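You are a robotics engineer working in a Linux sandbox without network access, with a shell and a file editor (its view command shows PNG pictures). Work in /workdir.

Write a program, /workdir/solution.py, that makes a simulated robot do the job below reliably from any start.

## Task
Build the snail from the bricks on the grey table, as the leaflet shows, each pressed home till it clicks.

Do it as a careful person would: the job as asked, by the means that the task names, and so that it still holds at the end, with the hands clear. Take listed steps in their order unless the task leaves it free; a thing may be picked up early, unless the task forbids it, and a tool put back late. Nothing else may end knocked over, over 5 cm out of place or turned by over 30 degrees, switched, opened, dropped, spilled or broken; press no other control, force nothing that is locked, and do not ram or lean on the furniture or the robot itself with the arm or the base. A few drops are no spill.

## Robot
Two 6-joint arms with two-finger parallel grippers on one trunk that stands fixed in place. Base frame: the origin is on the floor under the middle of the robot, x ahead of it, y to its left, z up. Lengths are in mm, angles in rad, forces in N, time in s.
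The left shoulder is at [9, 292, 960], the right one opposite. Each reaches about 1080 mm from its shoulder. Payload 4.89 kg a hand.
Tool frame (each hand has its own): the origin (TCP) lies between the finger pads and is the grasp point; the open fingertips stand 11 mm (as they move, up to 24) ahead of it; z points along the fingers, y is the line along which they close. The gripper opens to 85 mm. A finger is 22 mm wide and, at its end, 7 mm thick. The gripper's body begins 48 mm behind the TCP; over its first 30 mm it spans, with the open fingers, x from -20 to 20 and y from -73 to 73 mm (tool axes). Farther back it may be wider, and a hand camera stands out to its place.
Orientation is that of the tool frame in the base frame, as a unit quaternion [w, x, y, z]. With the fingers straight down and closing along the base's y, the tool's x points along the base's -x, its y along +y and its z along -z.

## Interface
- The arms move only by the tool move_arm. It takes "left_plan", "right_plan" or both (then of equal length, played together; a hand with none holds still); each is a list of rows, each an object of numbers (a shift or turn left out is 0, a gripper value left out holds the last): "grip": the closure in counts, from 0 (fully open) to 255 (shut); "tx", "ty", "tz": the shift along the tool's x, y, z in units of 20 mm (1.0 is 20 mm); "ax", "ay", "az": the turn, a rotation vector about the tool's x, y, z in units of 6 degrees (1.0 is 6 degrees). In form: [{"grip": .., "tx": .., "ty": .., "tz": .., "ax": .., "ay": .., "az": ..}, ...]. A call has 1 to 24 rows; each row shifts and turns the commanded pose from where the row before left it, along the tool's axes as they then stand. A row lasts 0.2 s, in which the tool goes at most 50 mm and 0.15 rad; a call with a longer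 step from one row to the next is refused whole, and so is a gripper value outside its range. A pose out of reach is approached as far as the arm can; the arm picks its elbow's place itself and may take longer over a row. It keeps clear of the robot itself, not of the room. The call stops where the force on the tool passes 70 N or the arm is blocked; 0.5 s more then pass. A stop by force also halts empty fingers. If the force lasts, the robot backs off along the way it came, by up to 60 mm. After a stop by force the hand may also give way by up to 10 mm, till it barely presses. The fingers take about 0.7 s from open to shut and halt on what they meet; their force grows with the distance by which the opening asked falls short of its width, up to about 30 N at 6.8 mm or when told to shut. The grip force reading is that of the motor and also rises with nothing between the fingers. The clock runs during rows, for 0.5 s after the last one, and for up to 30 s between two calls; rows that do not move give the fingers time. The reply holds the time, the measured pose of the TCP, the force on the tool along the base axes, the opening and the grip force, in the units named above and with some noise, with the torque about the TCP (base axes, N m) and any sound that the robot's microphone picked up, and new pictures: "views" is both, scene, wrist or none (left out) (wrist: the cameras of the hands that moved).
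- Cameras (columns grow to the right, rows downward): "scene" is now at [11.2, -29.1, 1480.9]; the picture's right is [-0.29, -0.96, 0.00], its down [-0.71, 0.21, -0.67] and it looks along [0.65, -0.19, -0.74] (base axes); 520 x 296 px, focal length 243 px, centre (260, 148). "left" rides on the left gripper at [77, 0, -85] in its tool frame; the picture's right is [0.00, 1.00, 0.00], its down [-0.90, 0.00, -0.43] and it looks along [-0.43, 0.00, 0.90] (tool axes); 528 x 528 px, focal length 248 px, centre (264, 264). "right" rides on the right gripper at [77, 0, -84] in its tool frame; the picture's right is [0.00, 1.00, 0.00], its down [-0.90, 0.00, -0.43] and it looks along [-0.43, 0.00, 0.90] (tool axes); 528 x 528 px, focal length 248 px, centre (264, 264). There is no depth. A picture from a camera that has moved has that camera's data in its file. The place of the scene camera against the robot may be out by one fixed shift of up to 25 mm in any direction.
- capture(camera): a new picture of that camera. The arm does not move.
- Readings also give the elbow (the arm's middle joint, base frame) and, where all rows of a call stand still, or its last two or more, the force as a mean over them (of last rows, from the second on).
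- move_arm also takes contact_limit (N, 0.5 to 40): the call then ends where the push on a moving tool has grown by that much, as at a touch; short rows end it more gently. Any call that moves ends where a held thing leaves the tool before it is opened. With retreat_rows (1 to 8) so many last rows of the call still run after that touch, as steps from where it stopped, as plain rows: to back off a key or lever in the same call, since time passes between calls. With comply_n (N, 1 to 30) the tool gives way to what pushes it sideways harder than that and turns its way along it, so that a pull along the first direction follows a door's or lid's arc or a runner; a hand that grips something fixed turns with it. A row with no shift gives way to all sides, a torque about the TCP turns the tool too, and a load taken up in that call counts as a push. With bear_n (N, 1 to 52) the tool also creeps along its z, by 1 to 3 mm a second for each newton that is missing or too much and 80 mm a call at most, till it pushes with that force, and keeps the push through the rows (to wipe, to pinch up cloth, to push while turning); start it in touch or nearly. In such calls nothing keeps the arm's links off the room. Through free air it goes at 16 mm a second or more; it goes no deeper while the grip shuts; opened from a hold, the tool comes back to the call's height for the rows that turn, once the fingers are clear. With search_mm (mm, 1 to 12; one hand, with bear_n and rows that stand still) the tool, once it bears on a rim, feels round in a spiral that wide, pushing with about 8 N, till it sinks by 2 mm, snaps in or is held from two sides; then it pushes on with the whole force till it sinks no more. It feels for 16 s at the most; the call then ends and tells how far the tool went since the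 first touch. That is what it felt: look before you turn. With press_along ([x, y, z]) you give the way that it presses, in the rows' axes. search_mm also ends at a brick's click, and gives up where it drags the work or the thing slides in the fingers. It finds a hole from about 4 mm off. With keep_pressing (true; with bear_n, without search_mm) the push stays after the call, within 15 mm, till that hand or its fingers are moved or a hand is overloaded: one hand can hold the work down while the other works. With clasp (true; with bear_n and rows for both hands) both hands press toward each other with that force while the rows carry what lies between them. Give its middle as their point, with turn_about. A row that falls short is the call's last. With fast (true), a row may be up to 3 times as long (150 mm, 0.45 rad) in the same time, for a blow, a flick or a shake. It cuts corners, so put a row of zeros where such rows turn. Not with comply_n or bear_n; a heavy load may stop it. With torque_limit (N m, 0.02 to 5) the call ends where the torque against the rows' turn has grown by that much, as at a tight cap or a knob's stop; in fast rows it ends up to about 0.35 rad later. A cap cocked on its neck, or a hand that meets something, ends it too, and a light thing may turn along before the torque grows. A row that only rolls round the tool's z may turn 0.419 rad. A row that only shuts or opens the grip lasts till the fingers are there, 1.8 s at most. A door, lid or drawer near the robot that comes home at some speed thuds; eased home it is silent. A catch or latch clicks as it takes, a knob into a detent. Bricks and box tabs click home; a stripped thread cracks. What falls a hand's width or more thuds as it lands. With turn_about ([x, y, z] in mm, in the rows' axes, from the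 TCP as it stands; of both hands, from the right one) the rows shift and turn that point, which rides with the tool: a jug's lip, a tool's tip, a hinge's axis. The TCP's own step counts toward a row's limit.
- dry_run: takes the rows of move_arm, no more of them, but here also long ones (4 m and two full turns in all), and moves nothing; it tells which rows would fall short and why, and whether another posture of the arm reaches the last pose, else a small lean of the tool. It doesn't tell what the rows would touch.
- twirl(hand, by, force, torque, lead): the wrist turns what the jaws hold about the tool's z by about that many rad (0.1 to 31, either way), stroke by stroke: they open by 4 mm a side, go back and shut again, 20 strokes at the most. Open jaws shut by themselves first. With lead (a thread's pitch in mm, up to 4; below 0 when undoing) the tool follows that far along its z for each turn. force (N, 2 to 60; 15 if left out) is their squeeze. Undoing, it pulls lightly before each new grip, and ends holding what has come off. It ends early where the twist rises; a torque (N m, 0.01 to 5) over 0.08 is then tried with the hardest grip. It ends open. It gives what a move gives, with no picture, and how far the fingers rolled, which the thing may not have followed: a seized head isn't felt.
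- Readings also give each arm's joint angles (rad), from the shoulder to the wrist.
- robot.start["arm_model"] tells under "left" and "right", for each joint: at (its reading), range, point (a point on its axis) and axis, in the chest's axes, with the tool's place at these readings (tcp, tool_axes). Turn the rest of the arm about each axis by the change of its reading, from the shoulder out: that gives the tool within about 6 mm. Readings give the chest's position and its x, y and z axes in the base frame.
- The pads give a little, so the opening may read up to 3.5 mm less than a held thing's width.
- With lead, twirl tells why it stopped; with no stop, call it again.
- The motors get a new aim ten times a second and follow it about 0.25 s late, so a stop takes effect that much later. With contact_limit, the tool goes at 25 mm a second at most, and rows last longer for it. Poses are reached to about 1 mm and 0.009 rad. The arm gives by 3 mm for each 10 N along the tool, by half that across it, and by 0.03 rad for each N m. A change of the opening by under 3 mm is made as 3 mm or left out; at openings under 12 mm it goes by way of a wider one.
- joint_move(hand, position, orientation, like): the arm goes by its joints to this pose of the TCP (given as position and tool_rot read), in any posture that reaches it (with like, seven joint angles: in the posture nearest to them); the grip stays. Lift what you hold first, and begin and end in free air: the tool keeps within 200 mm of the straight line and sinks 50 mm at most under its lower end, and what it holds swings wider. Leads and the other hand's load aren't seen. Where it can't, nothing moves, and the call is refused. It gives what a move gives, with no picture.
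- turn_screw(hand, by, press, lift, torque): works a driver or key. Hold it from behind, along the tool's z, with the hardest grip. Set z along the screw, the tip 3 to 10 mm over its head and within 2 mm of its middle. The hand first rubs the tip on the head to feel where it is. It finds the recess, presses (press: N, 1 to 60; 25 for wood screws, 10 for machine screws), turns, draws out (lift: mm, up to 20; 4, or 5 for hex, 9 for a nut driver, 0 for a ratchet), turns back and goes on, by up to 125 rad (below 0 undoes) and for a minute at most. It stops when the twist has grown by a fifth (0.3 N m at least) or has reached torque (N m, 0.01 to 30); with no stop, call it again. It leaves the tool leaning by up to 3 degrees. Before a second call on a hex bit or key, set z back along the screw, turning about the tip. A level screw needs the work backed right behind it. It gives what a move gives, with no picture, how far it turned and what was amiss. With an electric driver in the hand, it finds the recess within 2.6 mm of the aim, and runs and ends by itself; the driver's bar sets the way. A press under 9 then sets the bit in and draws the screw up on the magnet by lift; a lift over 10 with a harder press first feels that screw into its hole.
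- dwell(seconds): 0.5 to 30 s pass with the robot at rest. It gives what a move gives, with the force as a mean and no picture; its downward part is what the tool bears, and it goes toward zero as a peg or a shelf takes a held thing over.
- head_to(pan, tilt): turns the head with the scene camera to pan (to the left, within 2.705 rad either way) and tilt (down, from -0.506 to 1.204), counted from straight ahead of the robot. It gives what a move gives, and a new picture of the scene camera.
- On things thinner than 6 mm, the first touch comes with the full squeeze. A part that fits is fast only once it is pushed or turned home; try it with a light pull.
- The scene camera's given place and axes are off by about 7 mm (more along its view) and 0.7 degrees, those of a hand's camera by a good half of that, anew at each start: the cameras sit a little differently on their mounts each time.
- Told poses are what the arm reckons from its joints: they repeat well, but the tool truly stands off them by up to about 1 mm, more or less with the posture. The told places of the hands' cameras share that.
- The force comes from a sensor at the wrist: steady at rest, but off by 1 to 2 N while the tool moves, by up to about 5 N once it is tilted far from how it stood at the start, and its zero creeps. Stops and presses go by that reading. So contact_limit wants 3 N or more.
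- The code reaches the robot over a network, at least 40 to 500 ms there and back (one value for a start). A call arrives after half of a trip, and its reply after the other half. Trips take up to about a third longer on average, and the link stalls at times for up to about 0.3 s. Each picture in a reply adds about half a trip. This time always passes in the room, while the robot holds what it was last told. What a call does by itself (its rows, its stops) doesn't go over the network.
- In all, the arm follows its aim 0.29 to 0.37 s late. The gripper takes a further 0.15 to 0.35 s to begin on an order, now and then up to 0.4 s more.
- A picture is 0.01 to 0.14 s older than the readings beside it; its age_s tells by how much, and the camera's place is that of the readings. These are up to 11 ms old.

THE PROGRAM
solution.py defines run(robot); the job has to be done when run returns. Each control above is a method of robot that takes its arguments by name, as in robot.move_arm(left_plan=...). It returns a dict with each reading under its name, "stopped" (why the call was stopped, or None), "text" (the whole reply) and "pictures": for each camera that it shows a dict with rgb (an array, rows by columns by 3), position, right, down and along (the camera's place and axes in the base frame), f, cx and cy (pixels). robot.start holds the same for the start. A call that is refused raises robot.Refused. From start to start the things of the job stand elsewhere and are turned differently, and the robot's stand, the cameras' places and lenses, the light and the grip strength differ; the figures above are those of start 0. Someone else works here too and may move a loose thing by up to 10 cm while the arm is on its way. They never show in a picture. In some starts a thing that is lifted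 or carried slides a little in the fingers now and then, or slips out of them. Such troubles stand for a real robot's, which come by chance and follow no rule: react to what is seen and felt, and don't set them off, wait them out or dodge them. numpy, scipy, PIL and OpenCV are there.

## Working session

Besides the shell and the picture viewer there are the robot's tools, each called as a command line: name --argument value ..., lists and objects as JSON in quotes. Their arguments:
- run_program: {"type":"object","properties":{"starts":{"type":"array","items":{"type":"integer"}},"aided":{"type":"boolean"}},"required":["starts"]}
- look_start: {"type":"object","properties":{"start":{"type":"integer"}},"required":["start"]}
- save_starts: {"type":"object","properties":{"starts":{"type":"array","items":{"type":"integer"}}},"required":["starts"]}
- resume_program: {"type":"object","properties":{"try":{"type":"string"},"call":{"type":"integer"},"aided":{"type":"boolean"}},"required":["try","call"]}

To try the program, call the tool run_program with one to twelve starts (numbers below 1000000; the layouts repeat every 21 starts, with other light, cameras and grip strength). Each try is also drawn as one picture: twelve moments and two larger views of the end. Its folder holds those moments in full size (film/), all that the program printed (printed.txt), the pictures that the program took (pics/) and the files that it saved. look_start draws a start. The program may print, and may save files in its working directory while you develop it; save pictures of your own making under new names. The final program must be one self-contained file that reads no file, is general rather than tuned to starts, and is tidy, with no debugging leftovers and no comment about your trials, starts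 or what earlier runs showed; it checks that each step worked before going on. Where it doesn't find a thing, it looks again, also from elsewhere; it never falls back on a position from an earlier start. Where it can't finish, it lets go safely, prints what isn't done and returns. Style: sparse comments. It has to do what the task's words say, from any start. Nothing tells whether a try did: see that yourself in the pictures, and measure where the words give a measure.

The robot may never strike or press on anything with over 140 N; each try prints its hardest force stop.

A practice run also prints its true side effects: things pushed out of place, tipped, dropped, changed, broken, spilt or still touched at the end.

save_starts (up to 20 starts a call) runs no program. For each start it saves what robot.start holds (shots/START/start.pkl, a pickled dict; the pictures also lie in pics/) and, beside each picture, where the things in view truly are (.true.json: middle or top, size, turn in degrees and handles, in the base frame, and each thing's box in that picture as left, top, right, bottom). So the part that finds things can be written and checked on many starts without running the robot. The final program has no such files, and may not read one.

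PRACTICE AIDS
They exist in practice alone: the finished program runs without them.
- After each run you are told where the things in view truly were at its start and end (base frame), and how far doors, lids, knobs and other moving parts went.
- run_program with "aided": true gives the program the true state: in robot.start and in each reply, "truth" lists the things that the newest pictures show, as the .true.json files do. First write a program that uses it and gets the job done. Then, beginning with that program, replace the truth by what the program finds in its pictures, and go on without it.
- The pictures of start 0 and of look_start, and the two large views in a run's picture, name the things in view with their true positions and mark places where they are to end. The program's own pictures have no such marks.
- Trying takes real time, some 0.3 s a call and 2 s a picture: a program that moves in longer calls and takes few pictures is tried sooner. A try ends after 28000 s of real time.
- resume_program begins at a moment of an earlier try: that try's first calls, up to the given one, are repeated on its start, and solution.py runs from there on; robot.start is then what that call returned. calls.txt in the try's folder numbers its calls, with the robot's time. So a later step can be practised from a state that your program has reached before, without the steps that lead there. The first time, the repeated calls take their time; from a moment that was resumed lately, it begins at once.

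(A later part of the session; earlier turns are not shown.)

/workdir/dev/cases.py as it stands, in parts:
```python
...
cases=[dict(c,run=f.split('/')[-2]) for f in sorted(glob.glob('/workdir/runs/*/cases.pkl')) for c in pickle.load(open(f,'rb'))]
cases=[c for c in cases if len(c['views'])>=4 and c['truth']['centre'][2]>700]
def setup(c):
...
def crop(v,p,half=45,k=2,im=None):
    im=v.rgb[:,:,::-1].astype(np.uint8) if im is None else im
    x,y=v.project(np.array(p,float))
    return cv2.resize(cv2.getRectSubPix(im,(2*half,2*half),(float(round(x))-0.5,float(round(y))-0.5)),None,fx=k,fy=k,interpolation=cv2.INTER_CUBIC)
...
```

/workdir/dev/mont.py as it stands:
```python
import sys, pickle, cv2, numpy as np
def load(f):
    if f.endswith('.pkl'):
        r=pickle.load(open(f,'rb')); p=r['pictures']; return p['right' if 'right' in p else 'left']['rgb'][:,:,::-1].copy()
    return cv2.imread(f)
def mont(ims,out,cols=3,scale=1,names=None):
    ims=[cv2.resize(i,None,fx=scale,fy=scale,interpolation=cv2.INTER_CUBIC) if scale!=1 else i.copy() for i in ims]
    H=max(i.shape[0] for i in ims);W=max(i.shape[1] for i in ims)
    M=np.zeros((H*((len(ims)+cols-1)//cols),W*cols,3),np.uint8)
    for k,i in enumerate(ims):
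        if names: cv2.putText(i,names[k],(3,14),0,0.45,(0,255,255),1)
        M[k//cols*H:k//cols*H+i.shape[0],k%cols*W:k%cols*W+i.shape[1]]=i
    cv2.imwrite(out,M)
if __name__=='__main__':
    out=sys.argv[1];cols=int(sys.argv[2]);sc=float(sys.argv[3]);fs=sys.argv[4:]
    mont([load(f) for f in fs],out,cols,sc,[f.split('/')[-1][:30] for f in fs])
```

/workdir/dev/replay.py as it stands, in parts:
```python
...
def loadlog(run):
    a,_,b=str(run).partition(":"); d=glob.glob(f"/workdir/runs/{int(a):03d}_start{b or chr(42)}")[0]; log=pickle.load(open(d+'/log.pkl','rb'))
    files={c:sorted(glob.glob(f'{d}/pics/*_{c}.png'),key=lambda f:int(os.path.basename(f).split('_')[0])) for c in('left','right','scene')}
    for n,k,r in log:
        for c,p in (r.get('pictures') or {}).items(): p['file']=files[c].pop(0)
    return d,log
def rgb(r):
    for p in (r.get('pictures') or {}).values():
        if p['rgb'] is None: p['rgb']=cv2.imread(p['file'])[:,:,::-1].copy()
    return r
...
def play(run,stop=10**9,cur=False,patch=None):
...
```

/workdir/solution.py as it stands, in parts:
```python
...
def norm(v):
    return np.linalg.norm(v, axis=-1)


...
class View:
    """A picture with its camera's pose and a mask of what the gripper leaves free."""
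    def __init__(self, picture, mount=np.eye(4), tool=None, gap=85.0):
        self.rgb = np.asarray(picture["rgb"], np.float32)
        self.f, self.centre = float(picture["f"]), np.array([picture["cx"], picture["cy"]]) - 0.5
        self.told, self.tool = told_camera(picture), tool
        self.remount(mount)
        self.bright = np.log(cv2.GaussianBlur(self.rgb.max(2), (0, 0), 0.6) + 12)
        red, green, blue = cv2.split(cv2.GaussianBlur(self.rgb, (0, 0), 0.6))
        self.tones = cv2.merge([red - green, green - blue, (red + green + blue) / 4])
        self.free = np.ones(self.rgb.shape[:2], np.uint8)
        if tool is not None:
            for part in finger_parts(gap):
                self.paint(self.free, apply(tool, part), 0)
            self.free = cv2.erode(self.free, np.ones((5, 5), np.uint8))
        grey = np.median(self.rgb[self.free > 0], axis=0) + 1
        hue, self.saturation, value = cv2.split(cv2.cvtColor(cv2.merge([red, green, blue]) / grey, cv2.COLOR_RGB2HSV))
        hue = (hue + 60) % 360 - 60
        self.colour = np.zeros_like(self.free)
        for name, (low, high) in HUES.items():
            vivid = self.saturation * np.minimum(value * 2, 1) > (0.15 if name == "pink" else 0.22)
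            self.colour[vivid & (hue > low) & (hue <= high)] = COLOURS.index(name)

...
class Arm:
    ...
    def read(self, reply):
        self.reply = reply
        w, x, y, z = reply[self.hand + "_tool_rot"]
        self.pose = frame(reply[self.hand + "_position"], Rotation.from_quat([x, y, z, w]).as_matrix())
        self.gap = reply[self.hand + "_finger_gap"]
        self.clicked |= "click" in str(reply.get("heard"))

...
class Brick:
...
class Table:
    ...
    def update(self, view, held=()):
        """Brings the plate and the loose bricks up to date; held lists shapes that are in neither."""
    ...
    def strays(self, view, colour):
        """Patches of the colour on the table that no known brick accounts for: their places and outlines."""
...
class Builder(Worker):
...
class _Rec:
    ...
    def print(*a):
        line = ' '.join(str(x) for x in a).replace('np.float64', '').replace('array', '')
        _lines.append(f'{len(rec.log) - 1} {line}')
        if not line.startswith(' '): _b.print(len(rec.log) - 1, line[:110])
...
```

run_program --starts '[27,37,38,39,40,24]' --aided true

```text
start 27: the program ran to its end; ended at 684 s after 309 calls; force stops 0; side effects: snail on the floor; picture: runs/014_start27/film.png
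truly, at the start (base frame, mm): green base plate middle [768.0, -317.0, 745.0], turned 33.0 degrees; yellow two-by-two sloped brick middle [484.0, -141.0, 752.0], turned 9.0 degrees; yellow two-by-four brick middle [963.0, -419.0, 752.0], turned -43.0 degrees; yellow two-by-three brick middle [878.0, -356.0, 752.0], turned 16.0 degrees; blue two-by-four brick middle [872.0, -496.0, 752.0], turned 112.0 degrees; yellow two-by-two brick middle [562.0, -182.0, 752.0], turned -76.0 degrees; red two-by-two brick middle [832.0, -407.0, 752.0], turned 24.0 degrees; pink two-by-two brick middle [576.0, -13.0, 752.0], turned -46.0 degrees; yellow two-by-three brick middle [756.0, 1.0, 752.0], turned 34.0 degrees; blue two-by-two sloped brick middle [688.0, -175.0, 752.0], turned 17.0 degrees; blue two-by-two sloped brick middle [584.0, -112.0, 752.0], turned -17.0 degrees; white round brick middle [618.0, -209.0, 752.0], turned -41.0 degrees
truly, at the end (base frame, mm): green base plate middle [770.0, -317.0, 745.0], turned 33.0 degrees; yellow two-by-two sloped brick middle [716.0, -352.0, 758.0], turned -147.0 degrees; yellow two-by-four brick middle [756.0, -326.0, 758.0], turned 33.0 degrees; yellow two-by-three brick middle [803.0, -295.0, 758.0], turned 33.0 degrees; blue two-by-four brick middle [756.0, -326.0, 777.0], turned 33.0 degrees; yellow two-by-two brick middle [810.0, -291.0, 777.0], turned 123.0 degrees; red two-by-two brick middle [743.0, -335.0, 797.0], turned 33.0 degrees; pink two-by-two brick middle [770.0, -317.0, 797.0], turned -57.0 degrees; yellow two-by-three brick middle [-624.0, -825.0, 12.0], turned 126.0 degrees; blue two-by-two sloped brick middle [688.0, -175.0, 752.0], turned 17.0 degrees; blue two-by-two sloped brick middle [584.0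, -112.0, 752.0], turned -17.0 degrees; white round brick middle [618.0, -209.0, 752.0], turned -41.0 degrees
49 hard top True 0.3
92 DROP plate blue 2x4
92 again: the blue 2x4 left the fingers
100 relocate blue 2x4 0.88 pitch -0.14 0.35 left 1.0 31
139 DROP plate yellow 2x2
139 again: the yellow 2x2 left the fingers
166 DROP plate red 2x2
166 again: the red 2x2 left the fingers
176 relocate red 2x2 -1.0 pitch -0.7 0.86 left -0.0 31
192 relocate red 2x2 0.01 pitch 0.7 -0.87 left 1.0 31
224 DROP plate pink 2x2
224 again: the pink 2x2 left the fingers
232 relocate pink 2x2 1.0 pitch -0.28 -0.28 left 1.0 31
256 relocate yellow 2x3 1.0 pitch 0.56 0.56 left 1.0 31
274 DROP struct yellow 2x3
274 again: the yellow 2x3 left the fingers
308 stopped: the yellow 2x3 was not found
309 not built in: yellow 2x3, blue slope, blue slope, white round

start 37: the program ran to its end; ended at 620 s after 288 calls; force stops 0; side effects: none; picture: runs/014_start37/film.png
truly, at the start (base frame, mm): green base plate middle [731.0, -292.0, 745.0], turned 132.0 degrees; yellow two-by-two sloped brick middle [646.0, 74.0, 752.0], turned -24.0 degrees; yellow two-by-four brick middle [938.0, -532.0, 752.0], turned -43.0 degrees; yellow two-by-three brick middle [571.0, -251.0, 752.0], turned -171.0 degrees; blue two-by-four brick middle [923.0, -395.0, 752.0], turned -100.0 degrees; yellow two-by-two brick middle [622.0, -164.0, 752.0], turned 74.0 degrees; red two-by-two brick middle [1052.0, -425.0, 752.0], turned 20.0 degrees; pink two-by-two brick middle [578.0, -60.0, 752.0], turned -88.0 degrees; yellow two-by-three brick middle [659.0, -100.0, 752.0], turned 19.0 degrees; blue two-by-two sloped brick middle [499.0, -32.0, 752.0], turned -108.0 degrees; blue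 two-by-two sloped brick middle [518.0, -129.0, 752.0], turned -145.0 degrees; white round brick middle [707.0, -436.0, 752.0], turned -167.0 degrees
truly, at the end (base frame, mm): green base plate middle [733.0, -292.0, 745.0], turned 131.0 degrees; yellow two-by-two sloped brick middle [691.0, -244.0, 758.0], turned 131.0 degrees; yellow two-by-four brick middle [722.0, -280.0, 758.0], turned -49.0 degrees; yellow two-by-three brick middle [759.0, -322.0, 758.0], turned 131.0 degrees; blue two-by-four brick middle [722.0, -280.0, 777.0], turned 131.0 degrees; yellow two-by-two brick middle [764.0, -328.0, 777.0], turned 41.0 degrees; red two-by-two brick middle [712.0, -268.0, 797.0], turned 41.0 degrees; pink two-by-two brick middle [733.0, -292.0, 796.0], turned -139.0 degrees; yellow two-by-three brick middle [640.0, -361.0, 752.0], turned 81.0 degrees; blue two-by-two sloped brick middle [499.0, -32.0, 752.0], turned -108.0 degrees; blue two-by-two sloped brick middle [518.0, -129.0, 752.0], turned -145.0 degrees; white round brick middle [707.0, -436.0, 752.0], turned -167.0 degrees
38 hard top True 0.2
42 relocate yellow slope 1.0 pitch -0.14 -0.14 left 1.0 31
74 DROP tilt yellow 2x3
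74 again: the yellow 2x3 left the fingers
101 DROP struct blue 2x4
101 again: the blue 2x4 left the fingers
141 relocate red 2x2 1.0 pitch -0.42 -0.42 left 1.0 31
142 again: the red 2x2 is not where it was
151 DROP tilt red 2x2
151 again: the red 2x2 left the fingers
159 relocate red 2x2 -1.0 pitch -0.7 0.86 left -0.0 31
175 relocate red 2x2 0.0 pitch 0.42 -0.98 left 0.99 31
205 DROP edge pink 2x2
205 again: the pink 2x2 left the fingers
207 relocate pink 2x2 1.0 pitch 0.14 0.14 left 1.0 31
237 DROP edge yellow 2x3
237 again: the yellow 2x3 left the fingers
287 stopped: the yellow 2x3 was not found
288 not built in: yellow 2x3, blue slope, blue slope, white round

start 38: the program ran to its end; ended at 590 s after 246 calls; force stops 0; side effects: snail on the floor; picture: runs/014_start38/film.png
truly, at the start (base frame, mm): green base plate middle [789.0, -368.0, 745.0], turned -130.0 degrees; yellow two-by-two sloped brick middle [582.0, -145.0, 752.0], turned 127.0 degrees; yellow two-by-four brick middle [936.0, -478.0, 752.0], turned -49.0 degrees; yellow two-by-three brick middle [760.0, -211.0, 752.0], turned 171.0 degrees; blue two-by-four brick middle [949.0, -608.0, 752.0], turned 32.0 degrees; yellow two-by-two brick middle [668.0, -184.0, 752.0], turned -12.0 degrees; red two-by-two brick middle [1086.0, -455.0, 752.0], turned 142.0 degrees; pink two-by-two brick middle [634.0, -109.0, 752.0], turned -169.0 degrees; yellow two-by-three brick middle [755.0, -13.0, 752.0], turned 16.0 degrees; blue two-by-two sloped brick middle [582.0, 0.0, 752.0], turned -84.0 degrees; blue two-by-two sloped brick middle [668.0, -351.0, 752.0], turned 109.0 degrees; white round brick middle [630.0, -229.0, 752.0], turned 59.0 degrees
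truly, at the end (base frame, mm): green base plate middle [790.0, -367.0, 745.0], turned -131.0 degrees; yellow two-by-two sloped brick middle [747.0, -416.0, 758.0], turned -131.0 degrees; yellow two-by-four brick middle [779.0, -380.0, 758.0], turned -131.0 degrees; yellow two-by-three brick middle [816.0, -337.0, 758.0], turned 49.0 degrees; blue two-by-four brick middle [779.0, -380.0, 777.0], turned -131.0 degrees; yellow two-by-two brick middle [821.0, -331.0, 777.0], turned -41.0 degrees; red two-by-two brick middle [769.0, -392.0, 797.0], turned 139.0 degrees; pink two-by-two brick middle [643.0, 75.0, 12.0], turned 41.0 degrees; yellow two-by-three brick middle [755.0, -13.0, 752.0], turned 16.0 degrees; blue two-by-two sloped brick middle [582.0, 0.0, 752.0], turned -84.0 degrees; blue two-by-two sloped brick middle [666.0, -351.0, 752.0], turned 109.0 degrees; white round brick middle [630.0, -229.0, 752.0], turned 59.0 degrees
65 DROP plate yellow 2x3
65 again: the yellow 2x3 left the fingers
99 DROP tilt blue 2x4
99 again: the blue 2x4 left the fingers
121 hard top True -0.3
132 DROP struct yellow 2x2
132 again: the yellow 2x2 left the fingers
147 relocate yellow 2x2 0.01 pitch -0.7 0.86 left 1.0 31
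174 relocate red 2x2 1.0 pitch -0.7 -0.7 left 1.0 31
205 DROP struct pink 2x2
205 again: the pink 2x2 left the fingers
245 stopped: the pink 2x2 was not found
246 not built in: pink 2x2, yellow 2x3, blue slope, blue slope, white round

start 39: the program ran to its end; ended at 774 s after 299 calls; force stops 0; side effects: none; picture: runs/014_start39/film.png
truly, at the start (base frame, mm): green base plate middle [796.0, -305.0, 745.0], turned 135.0 degrees; yellow two-by-two sloped brick middle [690.0, -360.0, 752.0], turned -180.0 degrees; yellow two-by-four brick middle [647.0, -263.0, 752.0], turned 37.0 degrees; yellow two-by-three brick middle [629.0, -167.0, 752.0], turned 62.0 degrees; blue two-by-four brick middle [1027.0, -467.0, 752.0], turned 62.0 degrees; yellow two-by-two brick middle [528.0, -35.0, 752.0], turned -57.0 degrees; red two-by-two brick middle [920.0, -603.0, 752.0], turned -176.0 degrees; pink two-by-two brick middle [569.0, -243.0, 752.0], turned 50.0 degrees; yellow two-by-three brick middle [900.0, -463.0, 752.0], turned 9.0 degrees; blue two-by-two sloped brick middle [557.0, -155.0, 752.0], turned -120.0 degrees; blue two-by-two sloped brick middle [490.0, -178.0, 752.0], turned -126.0 degrees; white round brick middle [671.0, -59.0, 752.0], turned 57.0 degrees
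truly, at the end (base frame, mm): green base plate middle [853.0, -349.0, 745.0], turned 136.0 degrees; yellow two-by-two sloped brick middle [807.0, -305.0, 758.0], turned 136.0 degrees; yellow two-by-four brick middle [841.0, -338.0, 758.0], turned -44.0 degrees; yellow two-by-three brick middle [629.0, -167.0, 752.0], turned 62.0 degrees; blue two-by-four brick middle [841.0, -338.0, 777.0], turned -44.0 degrees; yellow two-by-two brick middle [887.0, -383.0, 777.0], turned 136.0 degrees; red two-by-two brick middle [838.0, -345.0, 801.0], turned 29.0 degrees; pink two-by-two brick middle [569.0, -243.0, 752.0], turned 50.0 degrees; yellow two-by-three brick middle [882.0, -377.0, 758.0], turned -44.0 degrees; blue two-by-two sloped brick middle [557.0, -155.0, 752.0], turned -120.0 degrees; blue two-by-two sloped brick middle [490.0, -178.0, 752.0], turned -126.0 degrees; white round brick middle [671.0, -59.0, 752.0], turned 57.0 degrees
5 again: the plate has moved
164 relocate blue 2x4 1.0 pitch -0.28 -0.28 left 1.0 63
183 DROP edge blue 2x4
183 again: the blue 2x4 left the fingers
215 DROP plate yellow 2x2
215 again: the yellow 2x2 left the fingers
238 DROP struct red 2x2
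238 again: the red 2x2 left the fingers
298 stopped: the red 2x2 was not found
299 not built in: red 2x2, pink 2x2, yellow 2x3, blue slope, blue slope, white round

start 40: the program ran to its end; ended at 2308 s after 987 calls; force stops 0; side effects: none; picture: runs/014_start40/film.png
truly, at the start (base frame, mm): green base plate middle [830.0, -290.0, 745.0], turned -60.0 degrees; yellow two-by-two sloped brick middle [739.0, -187.0, 752.0], turned 133.0 degrees; yellow two-by-four brick middle [978.0, -482.0, 752.0], turned -104.0 degrees; yellow two-by-three brick middle [525.0, -99.0, 752.0], turned 87.0 degrees; blue two-by-four brick middle [1034.0, -604.0, 752.0], turned 115.0 degrees; yellow two-by-two brick middle [616.0, -134.0, 752.0], turned -40.0 degrees; red two-by-two brick middle [752.0, -374.0, 752.0], turned 137.0 degrees; pink two-by-two brick middle [610.0, -264.0, 752.0], turned 161.0 degrees; yellow two-by-three brick middle [852.0, -476.0, 752.0], turned 160.0 degrees; blue two-by-two sloped brick middle [444.0, 7.0, 752.0], turned -43.0 degrees; blue two-by-two sloped brick middle [698.0, -328.0, 752.0], turned -12.0 degrees; white round brick middle [672.0, -382.0, 752.0], turned 64.0 degrees; snail leaflet middle [939.0, -192.0, 887.0], turned -45.0 degrees
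truly, at the end (base frame, mm): green base plate middle [846.0, -345.0, 745.0], turned -61.0 degrees; yellow two-by-two sloped brick middle [816.0, -289.0, 758.0], turned 119.0 degrees; yellow two-by-four brick middle [839.0, -331.0, 758.0], turned -61.0 degrees; yellow two-by-three brick middle [873.0, -394.0, 797.0], turned -62.0 degrees; blue two-by-four brick middle [839.0, -331.0, 777.0], turned 119.0 degrees; yellow two-by-two brick middle [869.0, -387.0, 777.0], turned -151.0 degrees; red two-by-two brick middle [831.0, -317.0, 796.0], turned 119.0 degrees; pink two-by-two brick middle [846.0, -345.0, 796.0], turned -61.0 degrees; yellow two-by-three brick middle [865.0, -380.0, 758.0], turned 119.0 degrees; blue two-by-two sloped brick middle [831.0, -317.0, 816.0], turned 118.0 degrees; blue two-by-two sloped brick middle [898.0, -491.0, 746.0], turned -119.0 degrees; white round brick middle [672.0, -382.0, 752.0], turned 64.0 degrees; snail leaflet middle [939.0, -192.0, 887.0], turned -45.0 degrees
31
338 DROP roll blue slope
338 again: the blue slope left the fingers
346 relocate blue slope -0.77 pitch -0.28 0.59 left 0.0 31
362 relocate blue slope -0.77 pitch -0.28 0.59 left 0.0 31
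378 relocate blue slope -0.76 pitch -0.28 0.59 left 0.0 31
394 relocate blue slope -0.76 pitch -0.28 0.59 left -0.0 31
410 relocate blue slope -0.77 pitch -0.28 0.59 left 0.0 31
426 relocate blue slope -0.77 pitch -0.28 0.59 left -0.0 31
442 relocate blue slope -0.77 pitch -0.28 0.59 left -0.0 31
458 relocate blue slope -0.77 pitch -0.28 0.59 left 0.0 31
474 relocate blue slope -0.77 pitch -0.28 0.6 left 0.0 31
490 relocate blue slope -0.77 pitch -0.28 0.6 left -0.0 31
506 relocate blue slope -0.77 pitch -0.28 0.59 left 0.0 31
522 relocate blue slope -0.77 pitch -0.28 0.6 left 0.0 31
538 relocate blue slope -0.77 pitch -0.28 0.59 left -0.0 31
554 relocate blue slope -0.77 pitch -0.28 0.6 left -0.0 31
570 relocate blue slope -0.77 pitch -0.28 0.6 left 0.0 31
586 relocate blue slope -0.77 pitch -0.28 0.59 left 0.0 31
602 relocate blue slope -0.77 pitch -0.28 0.59 left 0.0 31
618 relocate blue slope -0.77 pitch -0.28 0.6 left -0.0 31
634 relocate blue slope -0.77 pitch -0.28 0.6 left 0.0 31
650 relocate blue slope -0.77 pitch -0.28 0.59 left 0.0 31
666 relocate blue slope -0.77 pitch -0.28 0.59 left 0.0 31
682 relocate blue slope -0.77 pitch -0.28 0.59 left 0.0 31
698 relocate blue slope -0.77 pitch -0.28 0.6 left -0.0 31
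714 relocate blue slope -0.77 pitch -0.28 0.59 left -0.0 31
730 relocate blue slope -0.77 pitch -0.28 0.59 left 0.0 31
746 relocate blue slope -0.77 pitch -0.28 0.6 left -0.0 31
762 relocate blue slope -0.77 pitch -0.28 0.59 left 0.0 31
778 relocate blue slope -0.77 pitch -0.28 0.6 left -0.0 31
794 relocate blue slope -0.77 pitch -0.28 0.6 left -0.0 31
810 relocate blue slope -0.77 pitch -0.28 0.6 left 0.0 31
826 relocate blue slope -0.77 pitch -0.28 0.6 left -0.0 31
842 relocate blue slope -0.77 pitch -0.28 0.59 left 0.0 31
858 relocate blue slope -0.77 pitch -0.28 0.59 left 0.0 31
874 relocate blue slope -0.77 pitch -0.28 0.6 left -0.0 31
890 relocate blue slope -0.77 pitch -0.28 0.6 left -0.0 31
906 relocate blue slope -0.77 pitch -0.28 0.59 left 0.0 31
922 relocate blue slope -0.77 pitch -0.28 0.6 left 0.0 31
938 relocate blue slope -0.77 pitch -0.28 0.6 left 0.0 31
954 relocate blue slope -0.77 pitch -0.28 0.6 left 0.0 31
970 relocate blue slope -0.77 pitch -0.28 0.6 left -0.0 31
986 stopped: too many mishaps
987 not built in: blue slope, white round

start 24: the program ran to its end; ended at 704 s after 326 calls; force stops 0; side effects: snail on the floor; picture: runs/014_start24/film.png
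truly, at the start (base frame, mm): green base plate middle [786.0, -321.0, 745.0], turned 132.0 degrees; yellow two-by-two sloped brick middle [759.0, -421.0, 752.0], turned 23.0 degrees; yellow two-by-four brick middle [1091.0, -561.0, 752.0], turned -89.0 degrees; yellow two-by-three brick middle [655.0, -261.0, 752.0], turned 85.0 degrees; blue two-by-four brick middle [821.0, -490.0, 752.0], turned -115.0 degrees; yellow two-by-two brick middle [727.0, -141.0, 752.0], turned 117.0 degrees; red two-by-two brick middle [914.0, -397.0, 752.0], turned -124.0 degrees; pink two-by-two brick middle [640.0, -172.0, 752.0], turned -158.0 degrees; yellow two-by-three brick middle [592.0, -220.0, 752.0], turned -46.0 degrees; blue two-by-two sloped brick middle [792.0, -197.0, 752.0], turned 30.0 degrees; blue two-by-two sloped brick middle [459.0, -104.0, 752.0], turned -25.0 degrees; white round brick middle [551.0, -63.0, 752.0], turned -8.0 degrees
truly, at the end (base frame, mm): green base plate middle [789.0, -323.0, 745.0], turned 132.0 degrees; yellow two-by-two sloped brick middle [746.0, -275.0, 758.0], turned 132.0 degrees; yellow two-by-three brick middle [816.0, -353.0, 758.0], turned -48.0 degrees; blue two-by-four brick middle [778.0, -311.0, 777.0], turned -48.0 degrees; yellow two-by-two brick middle [821.0, -359.0, 777.0], turned 42.0 degrees; red two-by-two brick middle [767.0, -299.0, 797.0], turned -48.0 degrees; pink two-by-two brick middle [789.0, -323.0, 797.0], turned -138.0 degrees; yellow two-by-three brick middle [826.0, -365.0, 796.0], turned -48.0 degrees; blue two-by-two sloped brick middle [767.0, -299.0, 816.0], turned 132.0 degrees; blue two-by-two sloped brick middle [283.0, -874.0, 16.0], turned -88.0 degrees; white round brick middle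 [551.0, -63.0, 752.0], turned -8.0 degrees
18 relocate yellow 2x4 1.0 pitch -0.56 -0.56 left 1.0 63
65 DROP tilt yellow 2x3
65 again: the yellow 2x3 left the fingers
91 again: the blue 2x4 is not where it was
104 DROP struct blue 2x4
104 again: the blue 2x4 left the fingers
149 DROP tilt red 2x2
149 again: the red 2x2 left the fingers
157 relocate red 2x2 -1.0 pitch -0.7 0.86 left 0.0 31
174 relocate red 2x2 0.01 pitch -0.7 0.86 left 1.0 31
221 DROP edge yellow 2x3
221 again: the yellow 2x3 left the fingers
231 relocate yellow 2x3 -0.95 pitch 0.14 -0.98 left -0.13 47
247 relocate yellow 2x3 0.0 pitch -0.7 0.87 left 1.0 47
291 DROP edge blue slope
291 again: the blue slope left the fingers
325 stopped: the blue slope was not found
326 not built in: blue slope, white round
```

```bash
cd /workdir && grep -v "hold\|hover\|measure\|press" runs/014_start39/full.txt | head -50 | cut -c1-170; grep -A30 "^237" runs/014_start37/full.txt | cut -c1-150; python dev/replay.py calls 14:39 20 40 | cut -c1-100; python dev/replay.py calls 14:37 237 250 | cut -c1-100
```

```text
5 again: the plate has moved
27    identify white 0.75 None
32    identify white 0.75 None
44    identify white 0.75 None
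49    identify white 0.75 None
55    identify white 0.75 None
60    identify white 0.75 None
65    identify white 0.75 None
70    identify white 0.75 None
75    identify white 0.75 None
89    identify white 0.75 None
94    identify white 0.75 None
99    identify white 0.75 None
104    identify white 0.75 None
109    identify white 0.75 None
110  level 739.56 mount [2.15 1.29 3.76] leaflet 149 [ 858.18 -247.26  739.56] -45.7 213.0 16.2 [] 361.9
110  take yellow 2x4 361.9
128    top True 0.2
131  take yellow slope 397.9
147  take yellow 2x3 422.9
161    top True -0.1
164 relocate blue 2x4 1.0 pitch -0.28 -0.28 left 1.0 63
176  take blue 2x4 475.9
183 DROP edge blue 2x4
183 again: the blue 2x4 left the fingers
191    identify blue 1.23 ('2x4', ([ 855.24, -438.13,  756.22]), (0.93))
191  take blue 2x4 506.9
205    top True -0.1
208  take yellow 2x2 539.9
215 DROP plate yellow 2x2
215 again: the yellow 2x2 left the fingers
217  take yellow 2x2 556.5
229    wiggle True -0.7 (([ 1.04, -0.67, -0.88]), (1.26))
231  take red 2x2 585.7
238 DROP struct red 2x2
238 again: the red 2x2 left the fingers
246    identify red 0.75 None
259    identify red 0.75 None
271    identify red 0.75 None
277    identify red 0.75 None
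291    identify red 0.75 None
298 stopped: the red 2x2 was not found
299 not built in: red 2x2, pink 2x2, yellow 2x3, blue slope, blue slope, white round
237 DROP edge yellow 2x3
237 again: the yellow 2x3 left the fingers
254    identify yellow 0.75 None
280    identify yellow 0.75 None
287 stopped: the yellow 2x3 was not found
288 not built in: yellow 2x3, blue slope, blue slope, white round
20 move 6 g 0 [605.9, -255.2, 872.1] 85.1 [0.6, -0.6, -0.8]   PIC
21 move 6 g 0 [487.3, -132.1, 872.4] 85.1 [1.1, 0.2, -0.1]   PIC
22 move 5 g 0 [387.8, -24.2, 872.7] 85.1 [0.8, 0.2, -0.6]   PIC
23 move 16 g 0 [788.1, -427.2, 865.0] 85.1 [0.2, -0.4, -0.2]   PIC
24 move 6 g 0 [711.9, -252.2, 851.2] 85.1 [0.5, 0.1, -0.3]   PIC
25 move 8 g 0 [765.5, -510.1, 849.5] 85.1 [0.9, 0.0, -0.1]   PIC
26 move 13 g 0 [928.5, -393.6, 848.5] 85.1 [0.8, -0.4, -0.7]   PIC
27 move 8 g 0 [672.3, -448.6, 849.6] 85.1 [0.9, 0.0, -0.1]   PIC
28 move 4 g 0 [756.9, -518.3, 865.2] 85.1 [0.0, 0.7, 0.2]   PIC
29 move 5 g 0 [624.7, -483.8, 849.1] 85.1 [0.6, 0.6, -0.1]   PIC
30 move 8 g 0 [881.3, -429.7, 849.7] 85.1 [0.9, 0.5, -0.3]   PIC
31 move 13 g 0 [765.7, -266.8, 850.2] 85.1 [0.3, -0.9, -0.3]   PIC
32 move 8 g 0 [820.1, -524.1, 850.0] 85.1 [-0.1, -0.2, -0.5]   PIC
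33 move 4 g 0 [924.3, -506.8, 864.7] 85.1 [0.7, -0.2, -1.0]   PIC
34 move 9 g 0 [965.3, -465.7, 864.6] 85.1 [0.1, -0.6, -0.9]   PIC
35 move 10 g 0 [1029.4, -804.5, 830.8] 85.1 [-1.5, 0.5, -1.9]   PIC
36 move 11 g 0 [936.3, -615.0, 865.6] 85.1 [0.4, -0.6, -1.1]   PIC
37 move 8 g 0 [869.6, -383.7, 864.7] 85.1 [0.1, -0.3, -0.4]   PIC
38 move 10 g 0 [560.1, -209.9, 863.9] 85.1 [1.2, -0.1, -0.2]   PIC
39 move 3 g 0 [497.9, -253.4, 865.0] 85.1 [-0.2, -0.7, -1.0]   PIC
237 move 1 g 30 [706.1, -337.2, 868.0] 75.3 [-0.6, 0.4, 0.8]   
238 move 1 [704.9, -336.9, 892.3] 75.3 [-0.5, 0.2, 0.5]   
239 move 4 g 0 [708.4, -251.1, 868.1] 85.2 [-0.3, 0.2, 1.2]   PIC
240 move 3 g 0 [682.0, -297.7, 873.2] 85.2 [-0.7, 0.2, 1.0]   PIC
241 move 3 g 0 [611.5, -319.0, 865.4] 85.2 [-0.2, 0.8, 0.8]   PIC
242 move 5 g 0 [628.1, -162.8, 873.5] 85.2 [-0.9, 0.2, 1.7]   PIC
243 move 6 g 0 [507.5, -42.4, 873.1] 85.2 [-0.2, 0.4, 0.9]   PIC
244 move 6 g 0 [371.7, 60.6, 872.6] 85.2 [-0.3, 0.1, 1.0]   PIC
245 move 14 g 0 [748.0, -284.4, 873.2] 85.2 [-0.9, 0.7, 1.0]   PIC
246 move 6 g 0 [866.8, -405.2, 873.2] 85.2 [-0.6, 1.0, 1.0]   PIC
247 move 5 g 0 [956.7, -520.5, 861.7] 85.2 [0.2, 0.4, 0.5]   PIC
248 move 5 g 0 [1049.7, -631.0, 841.9] 85.2 [0.7, 0.5, 0.4]   PIC
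249 move 14 g 0 [667.3, -311.2, 873.6] 85.2 [-0.4, 0.0, 0.7]   PIC
```

```bash
cd /workdir && python - <<'EOF'
import sys; sys.path[:0]=['/workdir/dev']
from replay import *
from mont import mont
ims=[];names=[]
for run,ks in (('14:39',(19,20,21,110,240,243)),('14:37',(240,241,250))):
    d,log=loadlog(run)
    for k in ks: ims.append(cv2.imread(log[k][2]['pictures']['right']['file'])); names.append(f'{run} {k}')
mont(ims,'pics/m1.png',3,0.8,names)
EOF
```

```text
(no output)
```

View /workdir/pics/m1.png

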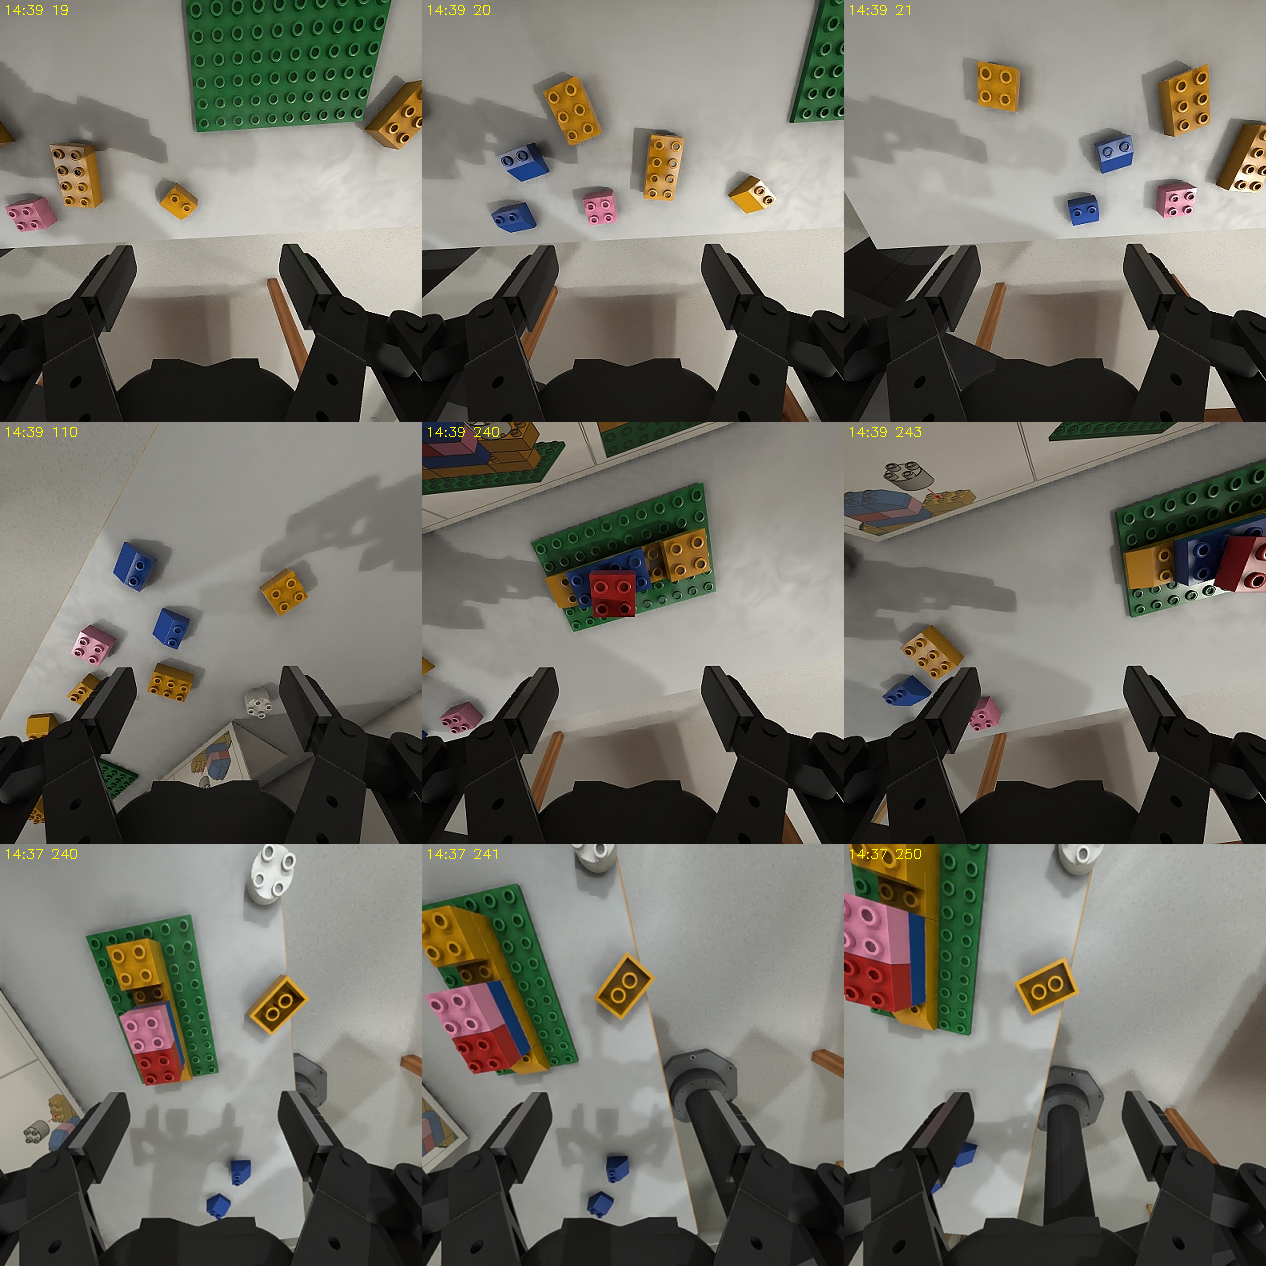

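```bash
cd /workdir && cat > dev/state.py <<'EOF'
import sys; sys.path[:0]=['/workdir/dev','/workdir']
from replay import *
import solution as S
from mont import mont
def state(run,k):
    """current-code Builder with the state that the try had at call k"""
    def patch(G): G['print']=lambda *a:None; G['Builder'].withdraw=lambda s:None
    G=play(run,k,patch=patch); O=G['B']; log=G['rob'].log
    class R: start=log[0][2]
    B=S.Builder(R,O.arm.hand); t,o=B.table,O.table
    B.mount=O.mount; t.level,t.plate,t.ground,t.lost_at=o.level,o.plate,list(o.ground),o.lost_at
    t.leaflet=object.__new__(S.Leaflet); t.leaflet.__dict__.update(o.leaflet.__dict__)
    for a,b in zip(B.steps,O.steps): a.pose=b.pose
    t.built=B.steps[:len(o.built)]; t.loose=[S.Brick(b.colour,b.kind,b.pose) for b in o.loose]
    if O.held: B.held,B.hold=S.Brick(O.held.colour,O.held.kind,O.held.pose),O.hold
    def view(j):
        B.arm.read(rgb(log[j][2])); B.arm.aim=B.arm.pose; return B.view()
    B.arm.read(log[k][2]); B.arm.aim=B.arm.pose
    return B,view,log
EOF
cat > /tmp/t3.py <<'EOF'
import sys; sys.path[:0]=['/workdir/dev']
from state import *
import cases as C
def stats(v,o):
    m=np.zeros_like(v.free); cv2.fillConvexPoly(m,o,1); m=cv2.dilate(m,np.ones((7,7)))*v.free*(v.colour==0)
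    g=np.hypot(cv2.Sobel(v.bright,-1,1,0),cv2.Sobel(v.bright,-1,0,1))/8
    return round(float(v.bright[m>0].std()),2),round(float(np.quantile(g[m>0],0.85)),3)
B,view,log=state('14:39',22)
for k in list(range(17,60)):
    if log[k][2].get('pictures'):
        v=view(k); print(k,[stats(v,o) for p,o in B.table.strays(v,'white')],end=' ')
print()
for i in (2,7,12,18):
    t,views=C.setup(C.cases[i]); tr=np.array(C.cases[i]['truth']['centre'])
    print(i,[(S.norm(p-tr)<30 and 'T' or '',*stats(v,o)) for v in views for p,o in t.strays(v,'white')])
for run,k,pts in (('14:37',240,[(366,250),(364,120),(510,268),(335,195),(160,140)]),('14:39',21,[(190,400),(192,105),(430,120)])):
    d,log=loadlog(run); v=S.View(rgb(log[k][2])['pictures']['right']); print([(v.saturation[y,x].round(2),v.colour[y,x]) for x,y in pts])
    m=v.colour==3; print(np.histogram(v.saturation[m],np.arange(0.2,1.05,0.1))[0])
EOF
python /tmp/t3.py 2>&1 | sed 's/np.float32//g; s/np.uint8//g'
```

```text
17 [(0.13, 0.048), (0.11, 0.037), (0.13, 0.044)] 18 [(0.31, 0.047), (0.17, 0.028)] 19 [(0.16, 0.057), (0.09, 0.031), (0.16, 0.024)] 20 [(0.07, 0.018), (0.06, 0.016), (0.04, 0.017), (0.02, 0.013), (0.07, 0.021)] 21 [(0.03, 0.014), (0.07, 0.02), (0.06, 0.028)] 22 [(0.21, 0.03), (0.12, 0.041), (0.47, 0.042), (0.04, 0.017)] 23 [(0.15, 0.033), (0.11, 0.023), (0.1, 0.035), (0.12, 0.034), (0.09, 0.024), (0.07, 0.021)] 24 [(0.59, 0.413), (0.09, 0.016), (0.09, 0.03), (0.12, 0.027), (0.11, 0.02), (0.31, 0.032), (0.11, 0.026)] 25 [(0.08, 0.027)] 26 [(0.23, 0.054), (0.17, 0.055), (0.12, 0.014)] 27 [(0.04, 0.023), (0.13, 0.037), (0.25, 0.044)] 28 [(0.12, 0.036), (0.1, 0.045), (0.03, 0.02), (0.13, 0.04), (0.13, 0.036), (0.12, 0.043), (0.07, 0.041), (0.28, 0.041)] 29 [(0.05, 0.024)] 30 [(0.11, 0.034), (0.12, 0.056)] 31 [(0.1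, 0.03), (0.07, 0.037)] 32 [(0.12, 0.027), (0.13, 0.043), (0.03, 0.012), (0.13, 0.043), (0.19, 0.126), (0.1, 0.015)] 33 [(0.09, 0.013)] 34 [(0.04, 0.012), (0.26, 0.053), (0.08, 0.036), (0.08, 0.015)] 35 [] 36 [(0.15, 0.055), (0.43, 0.173)] 37 [(0.05, 0.013), (0.11, 0.042), (0.06, 0.025), (0.33, 0.071), (0.07, 0.02), (0.08, 0.012)] 38 [(0.18, 0.127), (0.05, 0.019), (0.14, 0.016)] 39 [(0.09, 0.033)] 40 [(0.12, 0.023)] 41 [(0.25, 0.149), (0.06, 0.018), (0.26, 0.028), (0.17, 0.025), (0.28, 0.015), (0.49, 0.023)] 42 [(0.04, 0.009)] 43 [(0.04, 0.013), (0.22, 0.022), (0.21, 0.029), (0.22, 0.066), (0.11, 0.024)] 44 [(0.04, 0.012), (0.12, 0.037), (0.1, 0.051), (0.29, 0.045), (0.07, 0.027), (0.08, 0.036), (0.13, 0.126)] 45 [(0.26, 0.098), (0.03, 0.008), (0.16, 0.021), (0.23, 0.018)] 46 [(0.05, 0.009), (0.09, 0.015), (0.16, 0.129)] 47 [(0.06, 0.016), (0.32, 0.063), (0.11, 0.014), (0.05, 0.021), (0.05, 0.01)] 48 [(0.06, 0.012), (0.07, 0.023), (0.09, 0.016), (0.2, 0.062), (0.27, 0.2)] 49 [(0.09, 0.02), (0.03, 0.009), (0.03, 0.011)] 50 [(0.09, 0.018)] 51 [(0.2, 0.12), (0.13, 0.026), (0.09, 0.024), (0.12, 0.047), (0.11, 0.039), (0.04, 0.012)] 52 [(0.15, 0.029), (0.1, 0.046), (0.04, 0.014), (0.13, 0.02), (0.02, 0.008), (0.05, 0.012)] 53 [(0.07, 0.016), (0.2, 0.021), (0.05, 0.012), (0.05, 0.011), (0.12, 0.015), (0.24, 0.175)] 54 [(0.1, 0.026), (0.11, 0.043), (0.14, 0.042), (0.03, 0.012), (0.17, 0.028), (0.39, 0.255)] 55 [(0.16, 0.035)] 56 [(0.46, 0.143), (0.19, 0.055), (0.15, 0.018), (0.15, 0.029), (0.06, 0.026), (0.03, 0.017), (0.02, 0.009)] 57 [(0.34, 0.074), (0.14, 0.058), (0.34, 0.109), (0.08, 0.017), (0.05, 0.039)] 58 [(0.41, 0.14), (0.36, 0.19), (0.27, 0.045), (0.05, 0.014), (0.1, 0.018)] 59 [(0.32, 0.07), (0.14, 0.103), (0.08, 0.06)] 
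2 [('', 0.08, 0.023), ('', 0.05, 0.027), ('', 0.05, 0.021), ('T', 0.48, 0.192), ('', 0.07, 0.021), ('', 0.63, 0.279), ('', 0.07, 0.021), ('', 0.31, 0.247), ('', 0.16, 0.031), ('T', 0.47, 0.207), ('', 0.12, 0.036), ('', 0.15, 0.017), ('T', 0.45, 0.158), ('', 0.09, 0.024), ('', 0.24, 0.046), ('', 0.17, 0.033), ('', 0.1, 0.033), ('T', 0.27, 0.124)]
7 [('T', 0.26, 0.123), ('', 0.05, 0.019), ('', 0.09, 0.014), ('', 0.03, 0.01), ('', 0.1, 0.024), ('T', 0.2, 0.082), ('', 0.03, 0.01), ('', 0.07, 0.012), ('', 0.08, 0.02), ('', 0.6, 0.47), ('T', 0.19, 0.055), ('', 0.22, 0.01), ('', 0.05, 0.014), ('', 0.1, 0.02), ('', 0.15, 0.047), ('T', 0.23, 0.089), ('', 0.17, 0.024), ('', 0.25, 0.018), ('', 0.08, 0.025), ('', 0.05, 0.019), ('T', 0.24, 0.089), ('', 0.07, 0.016)]
12 [('', 0.06, 0.014), ('T', 0.23, 0.109), ('', 0.25, 0.072), ('', 0.22, 0.013), ('T', 0.2, 0.085), ('', 0.23, 0.019), ('', 0.1, 0.021), ('', 0.05, 0.009), ('T', 0.28, 0.093), ('', 0.24, 0.044), ('', 0.07, 0.012), ('T', 0.25, 0.083), ('', 0.04, 0.012), ('', 0.08, 0.016), ('', 0.16, 0.068), ('', 0.14, 0.054), ('', 0.14, 0.019), ('T', 0.31, 0.097)]
18 [('', 0.04, 0.014), ('', 0.06, 0.027), ('', 0.04, 0.027), ('', 0.03, 0.01), ('T', 0.17, 0.087), ('', 0.15, 0.082), ('', 0.12, 0.033), ('', 0.08, 0.021), ('', 0.09, 0.028), ('', 0.09, 0.028), ('T', 0.12, 0.052), ('', 0.05, 0.009), ('', 0.04, 0.019), ('', 0.17, 0.058), ('', 0.06, 0.028), ('T', 0.2, 0.064), ('', 0.18, 0.017), ('', 0.22, 0.093), ('', 0.25, 0.153), ('', 0.11, 0.043), ('T', 0.39, 0.112), ('', 0.24, 0.031), ('', 0.07, 0.027), ('', 0.04, 0.017), ('', 0.1, 0.01), ('', 0.04, 0.019), ('', 0.05, 0.019), ('', 0.03, 0.012), ('', 0.06, 0.024), ('', 0.07, 0.026), ('', 0.03, 0.014), ('T', 0.21, 0.08), ('', 0.11, 0.038), ('', 0.04, 0.013), ('', 0.09, 0.041), ('', 0.22, 0.161),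 ('', 0.08, 0.035)]
[((0.05), (0)), ((0.02), (0)), ((0.56), (3)), ((0.82), (3)), ((0.94), (3))]
[ 168  342  867  764  718 1741 2280 3289]
[((0.54), (3)), ((0.9), (3)), ((0.78), (3))]
[ 615  656  924 1773 2669 3199 2333 1291]
```

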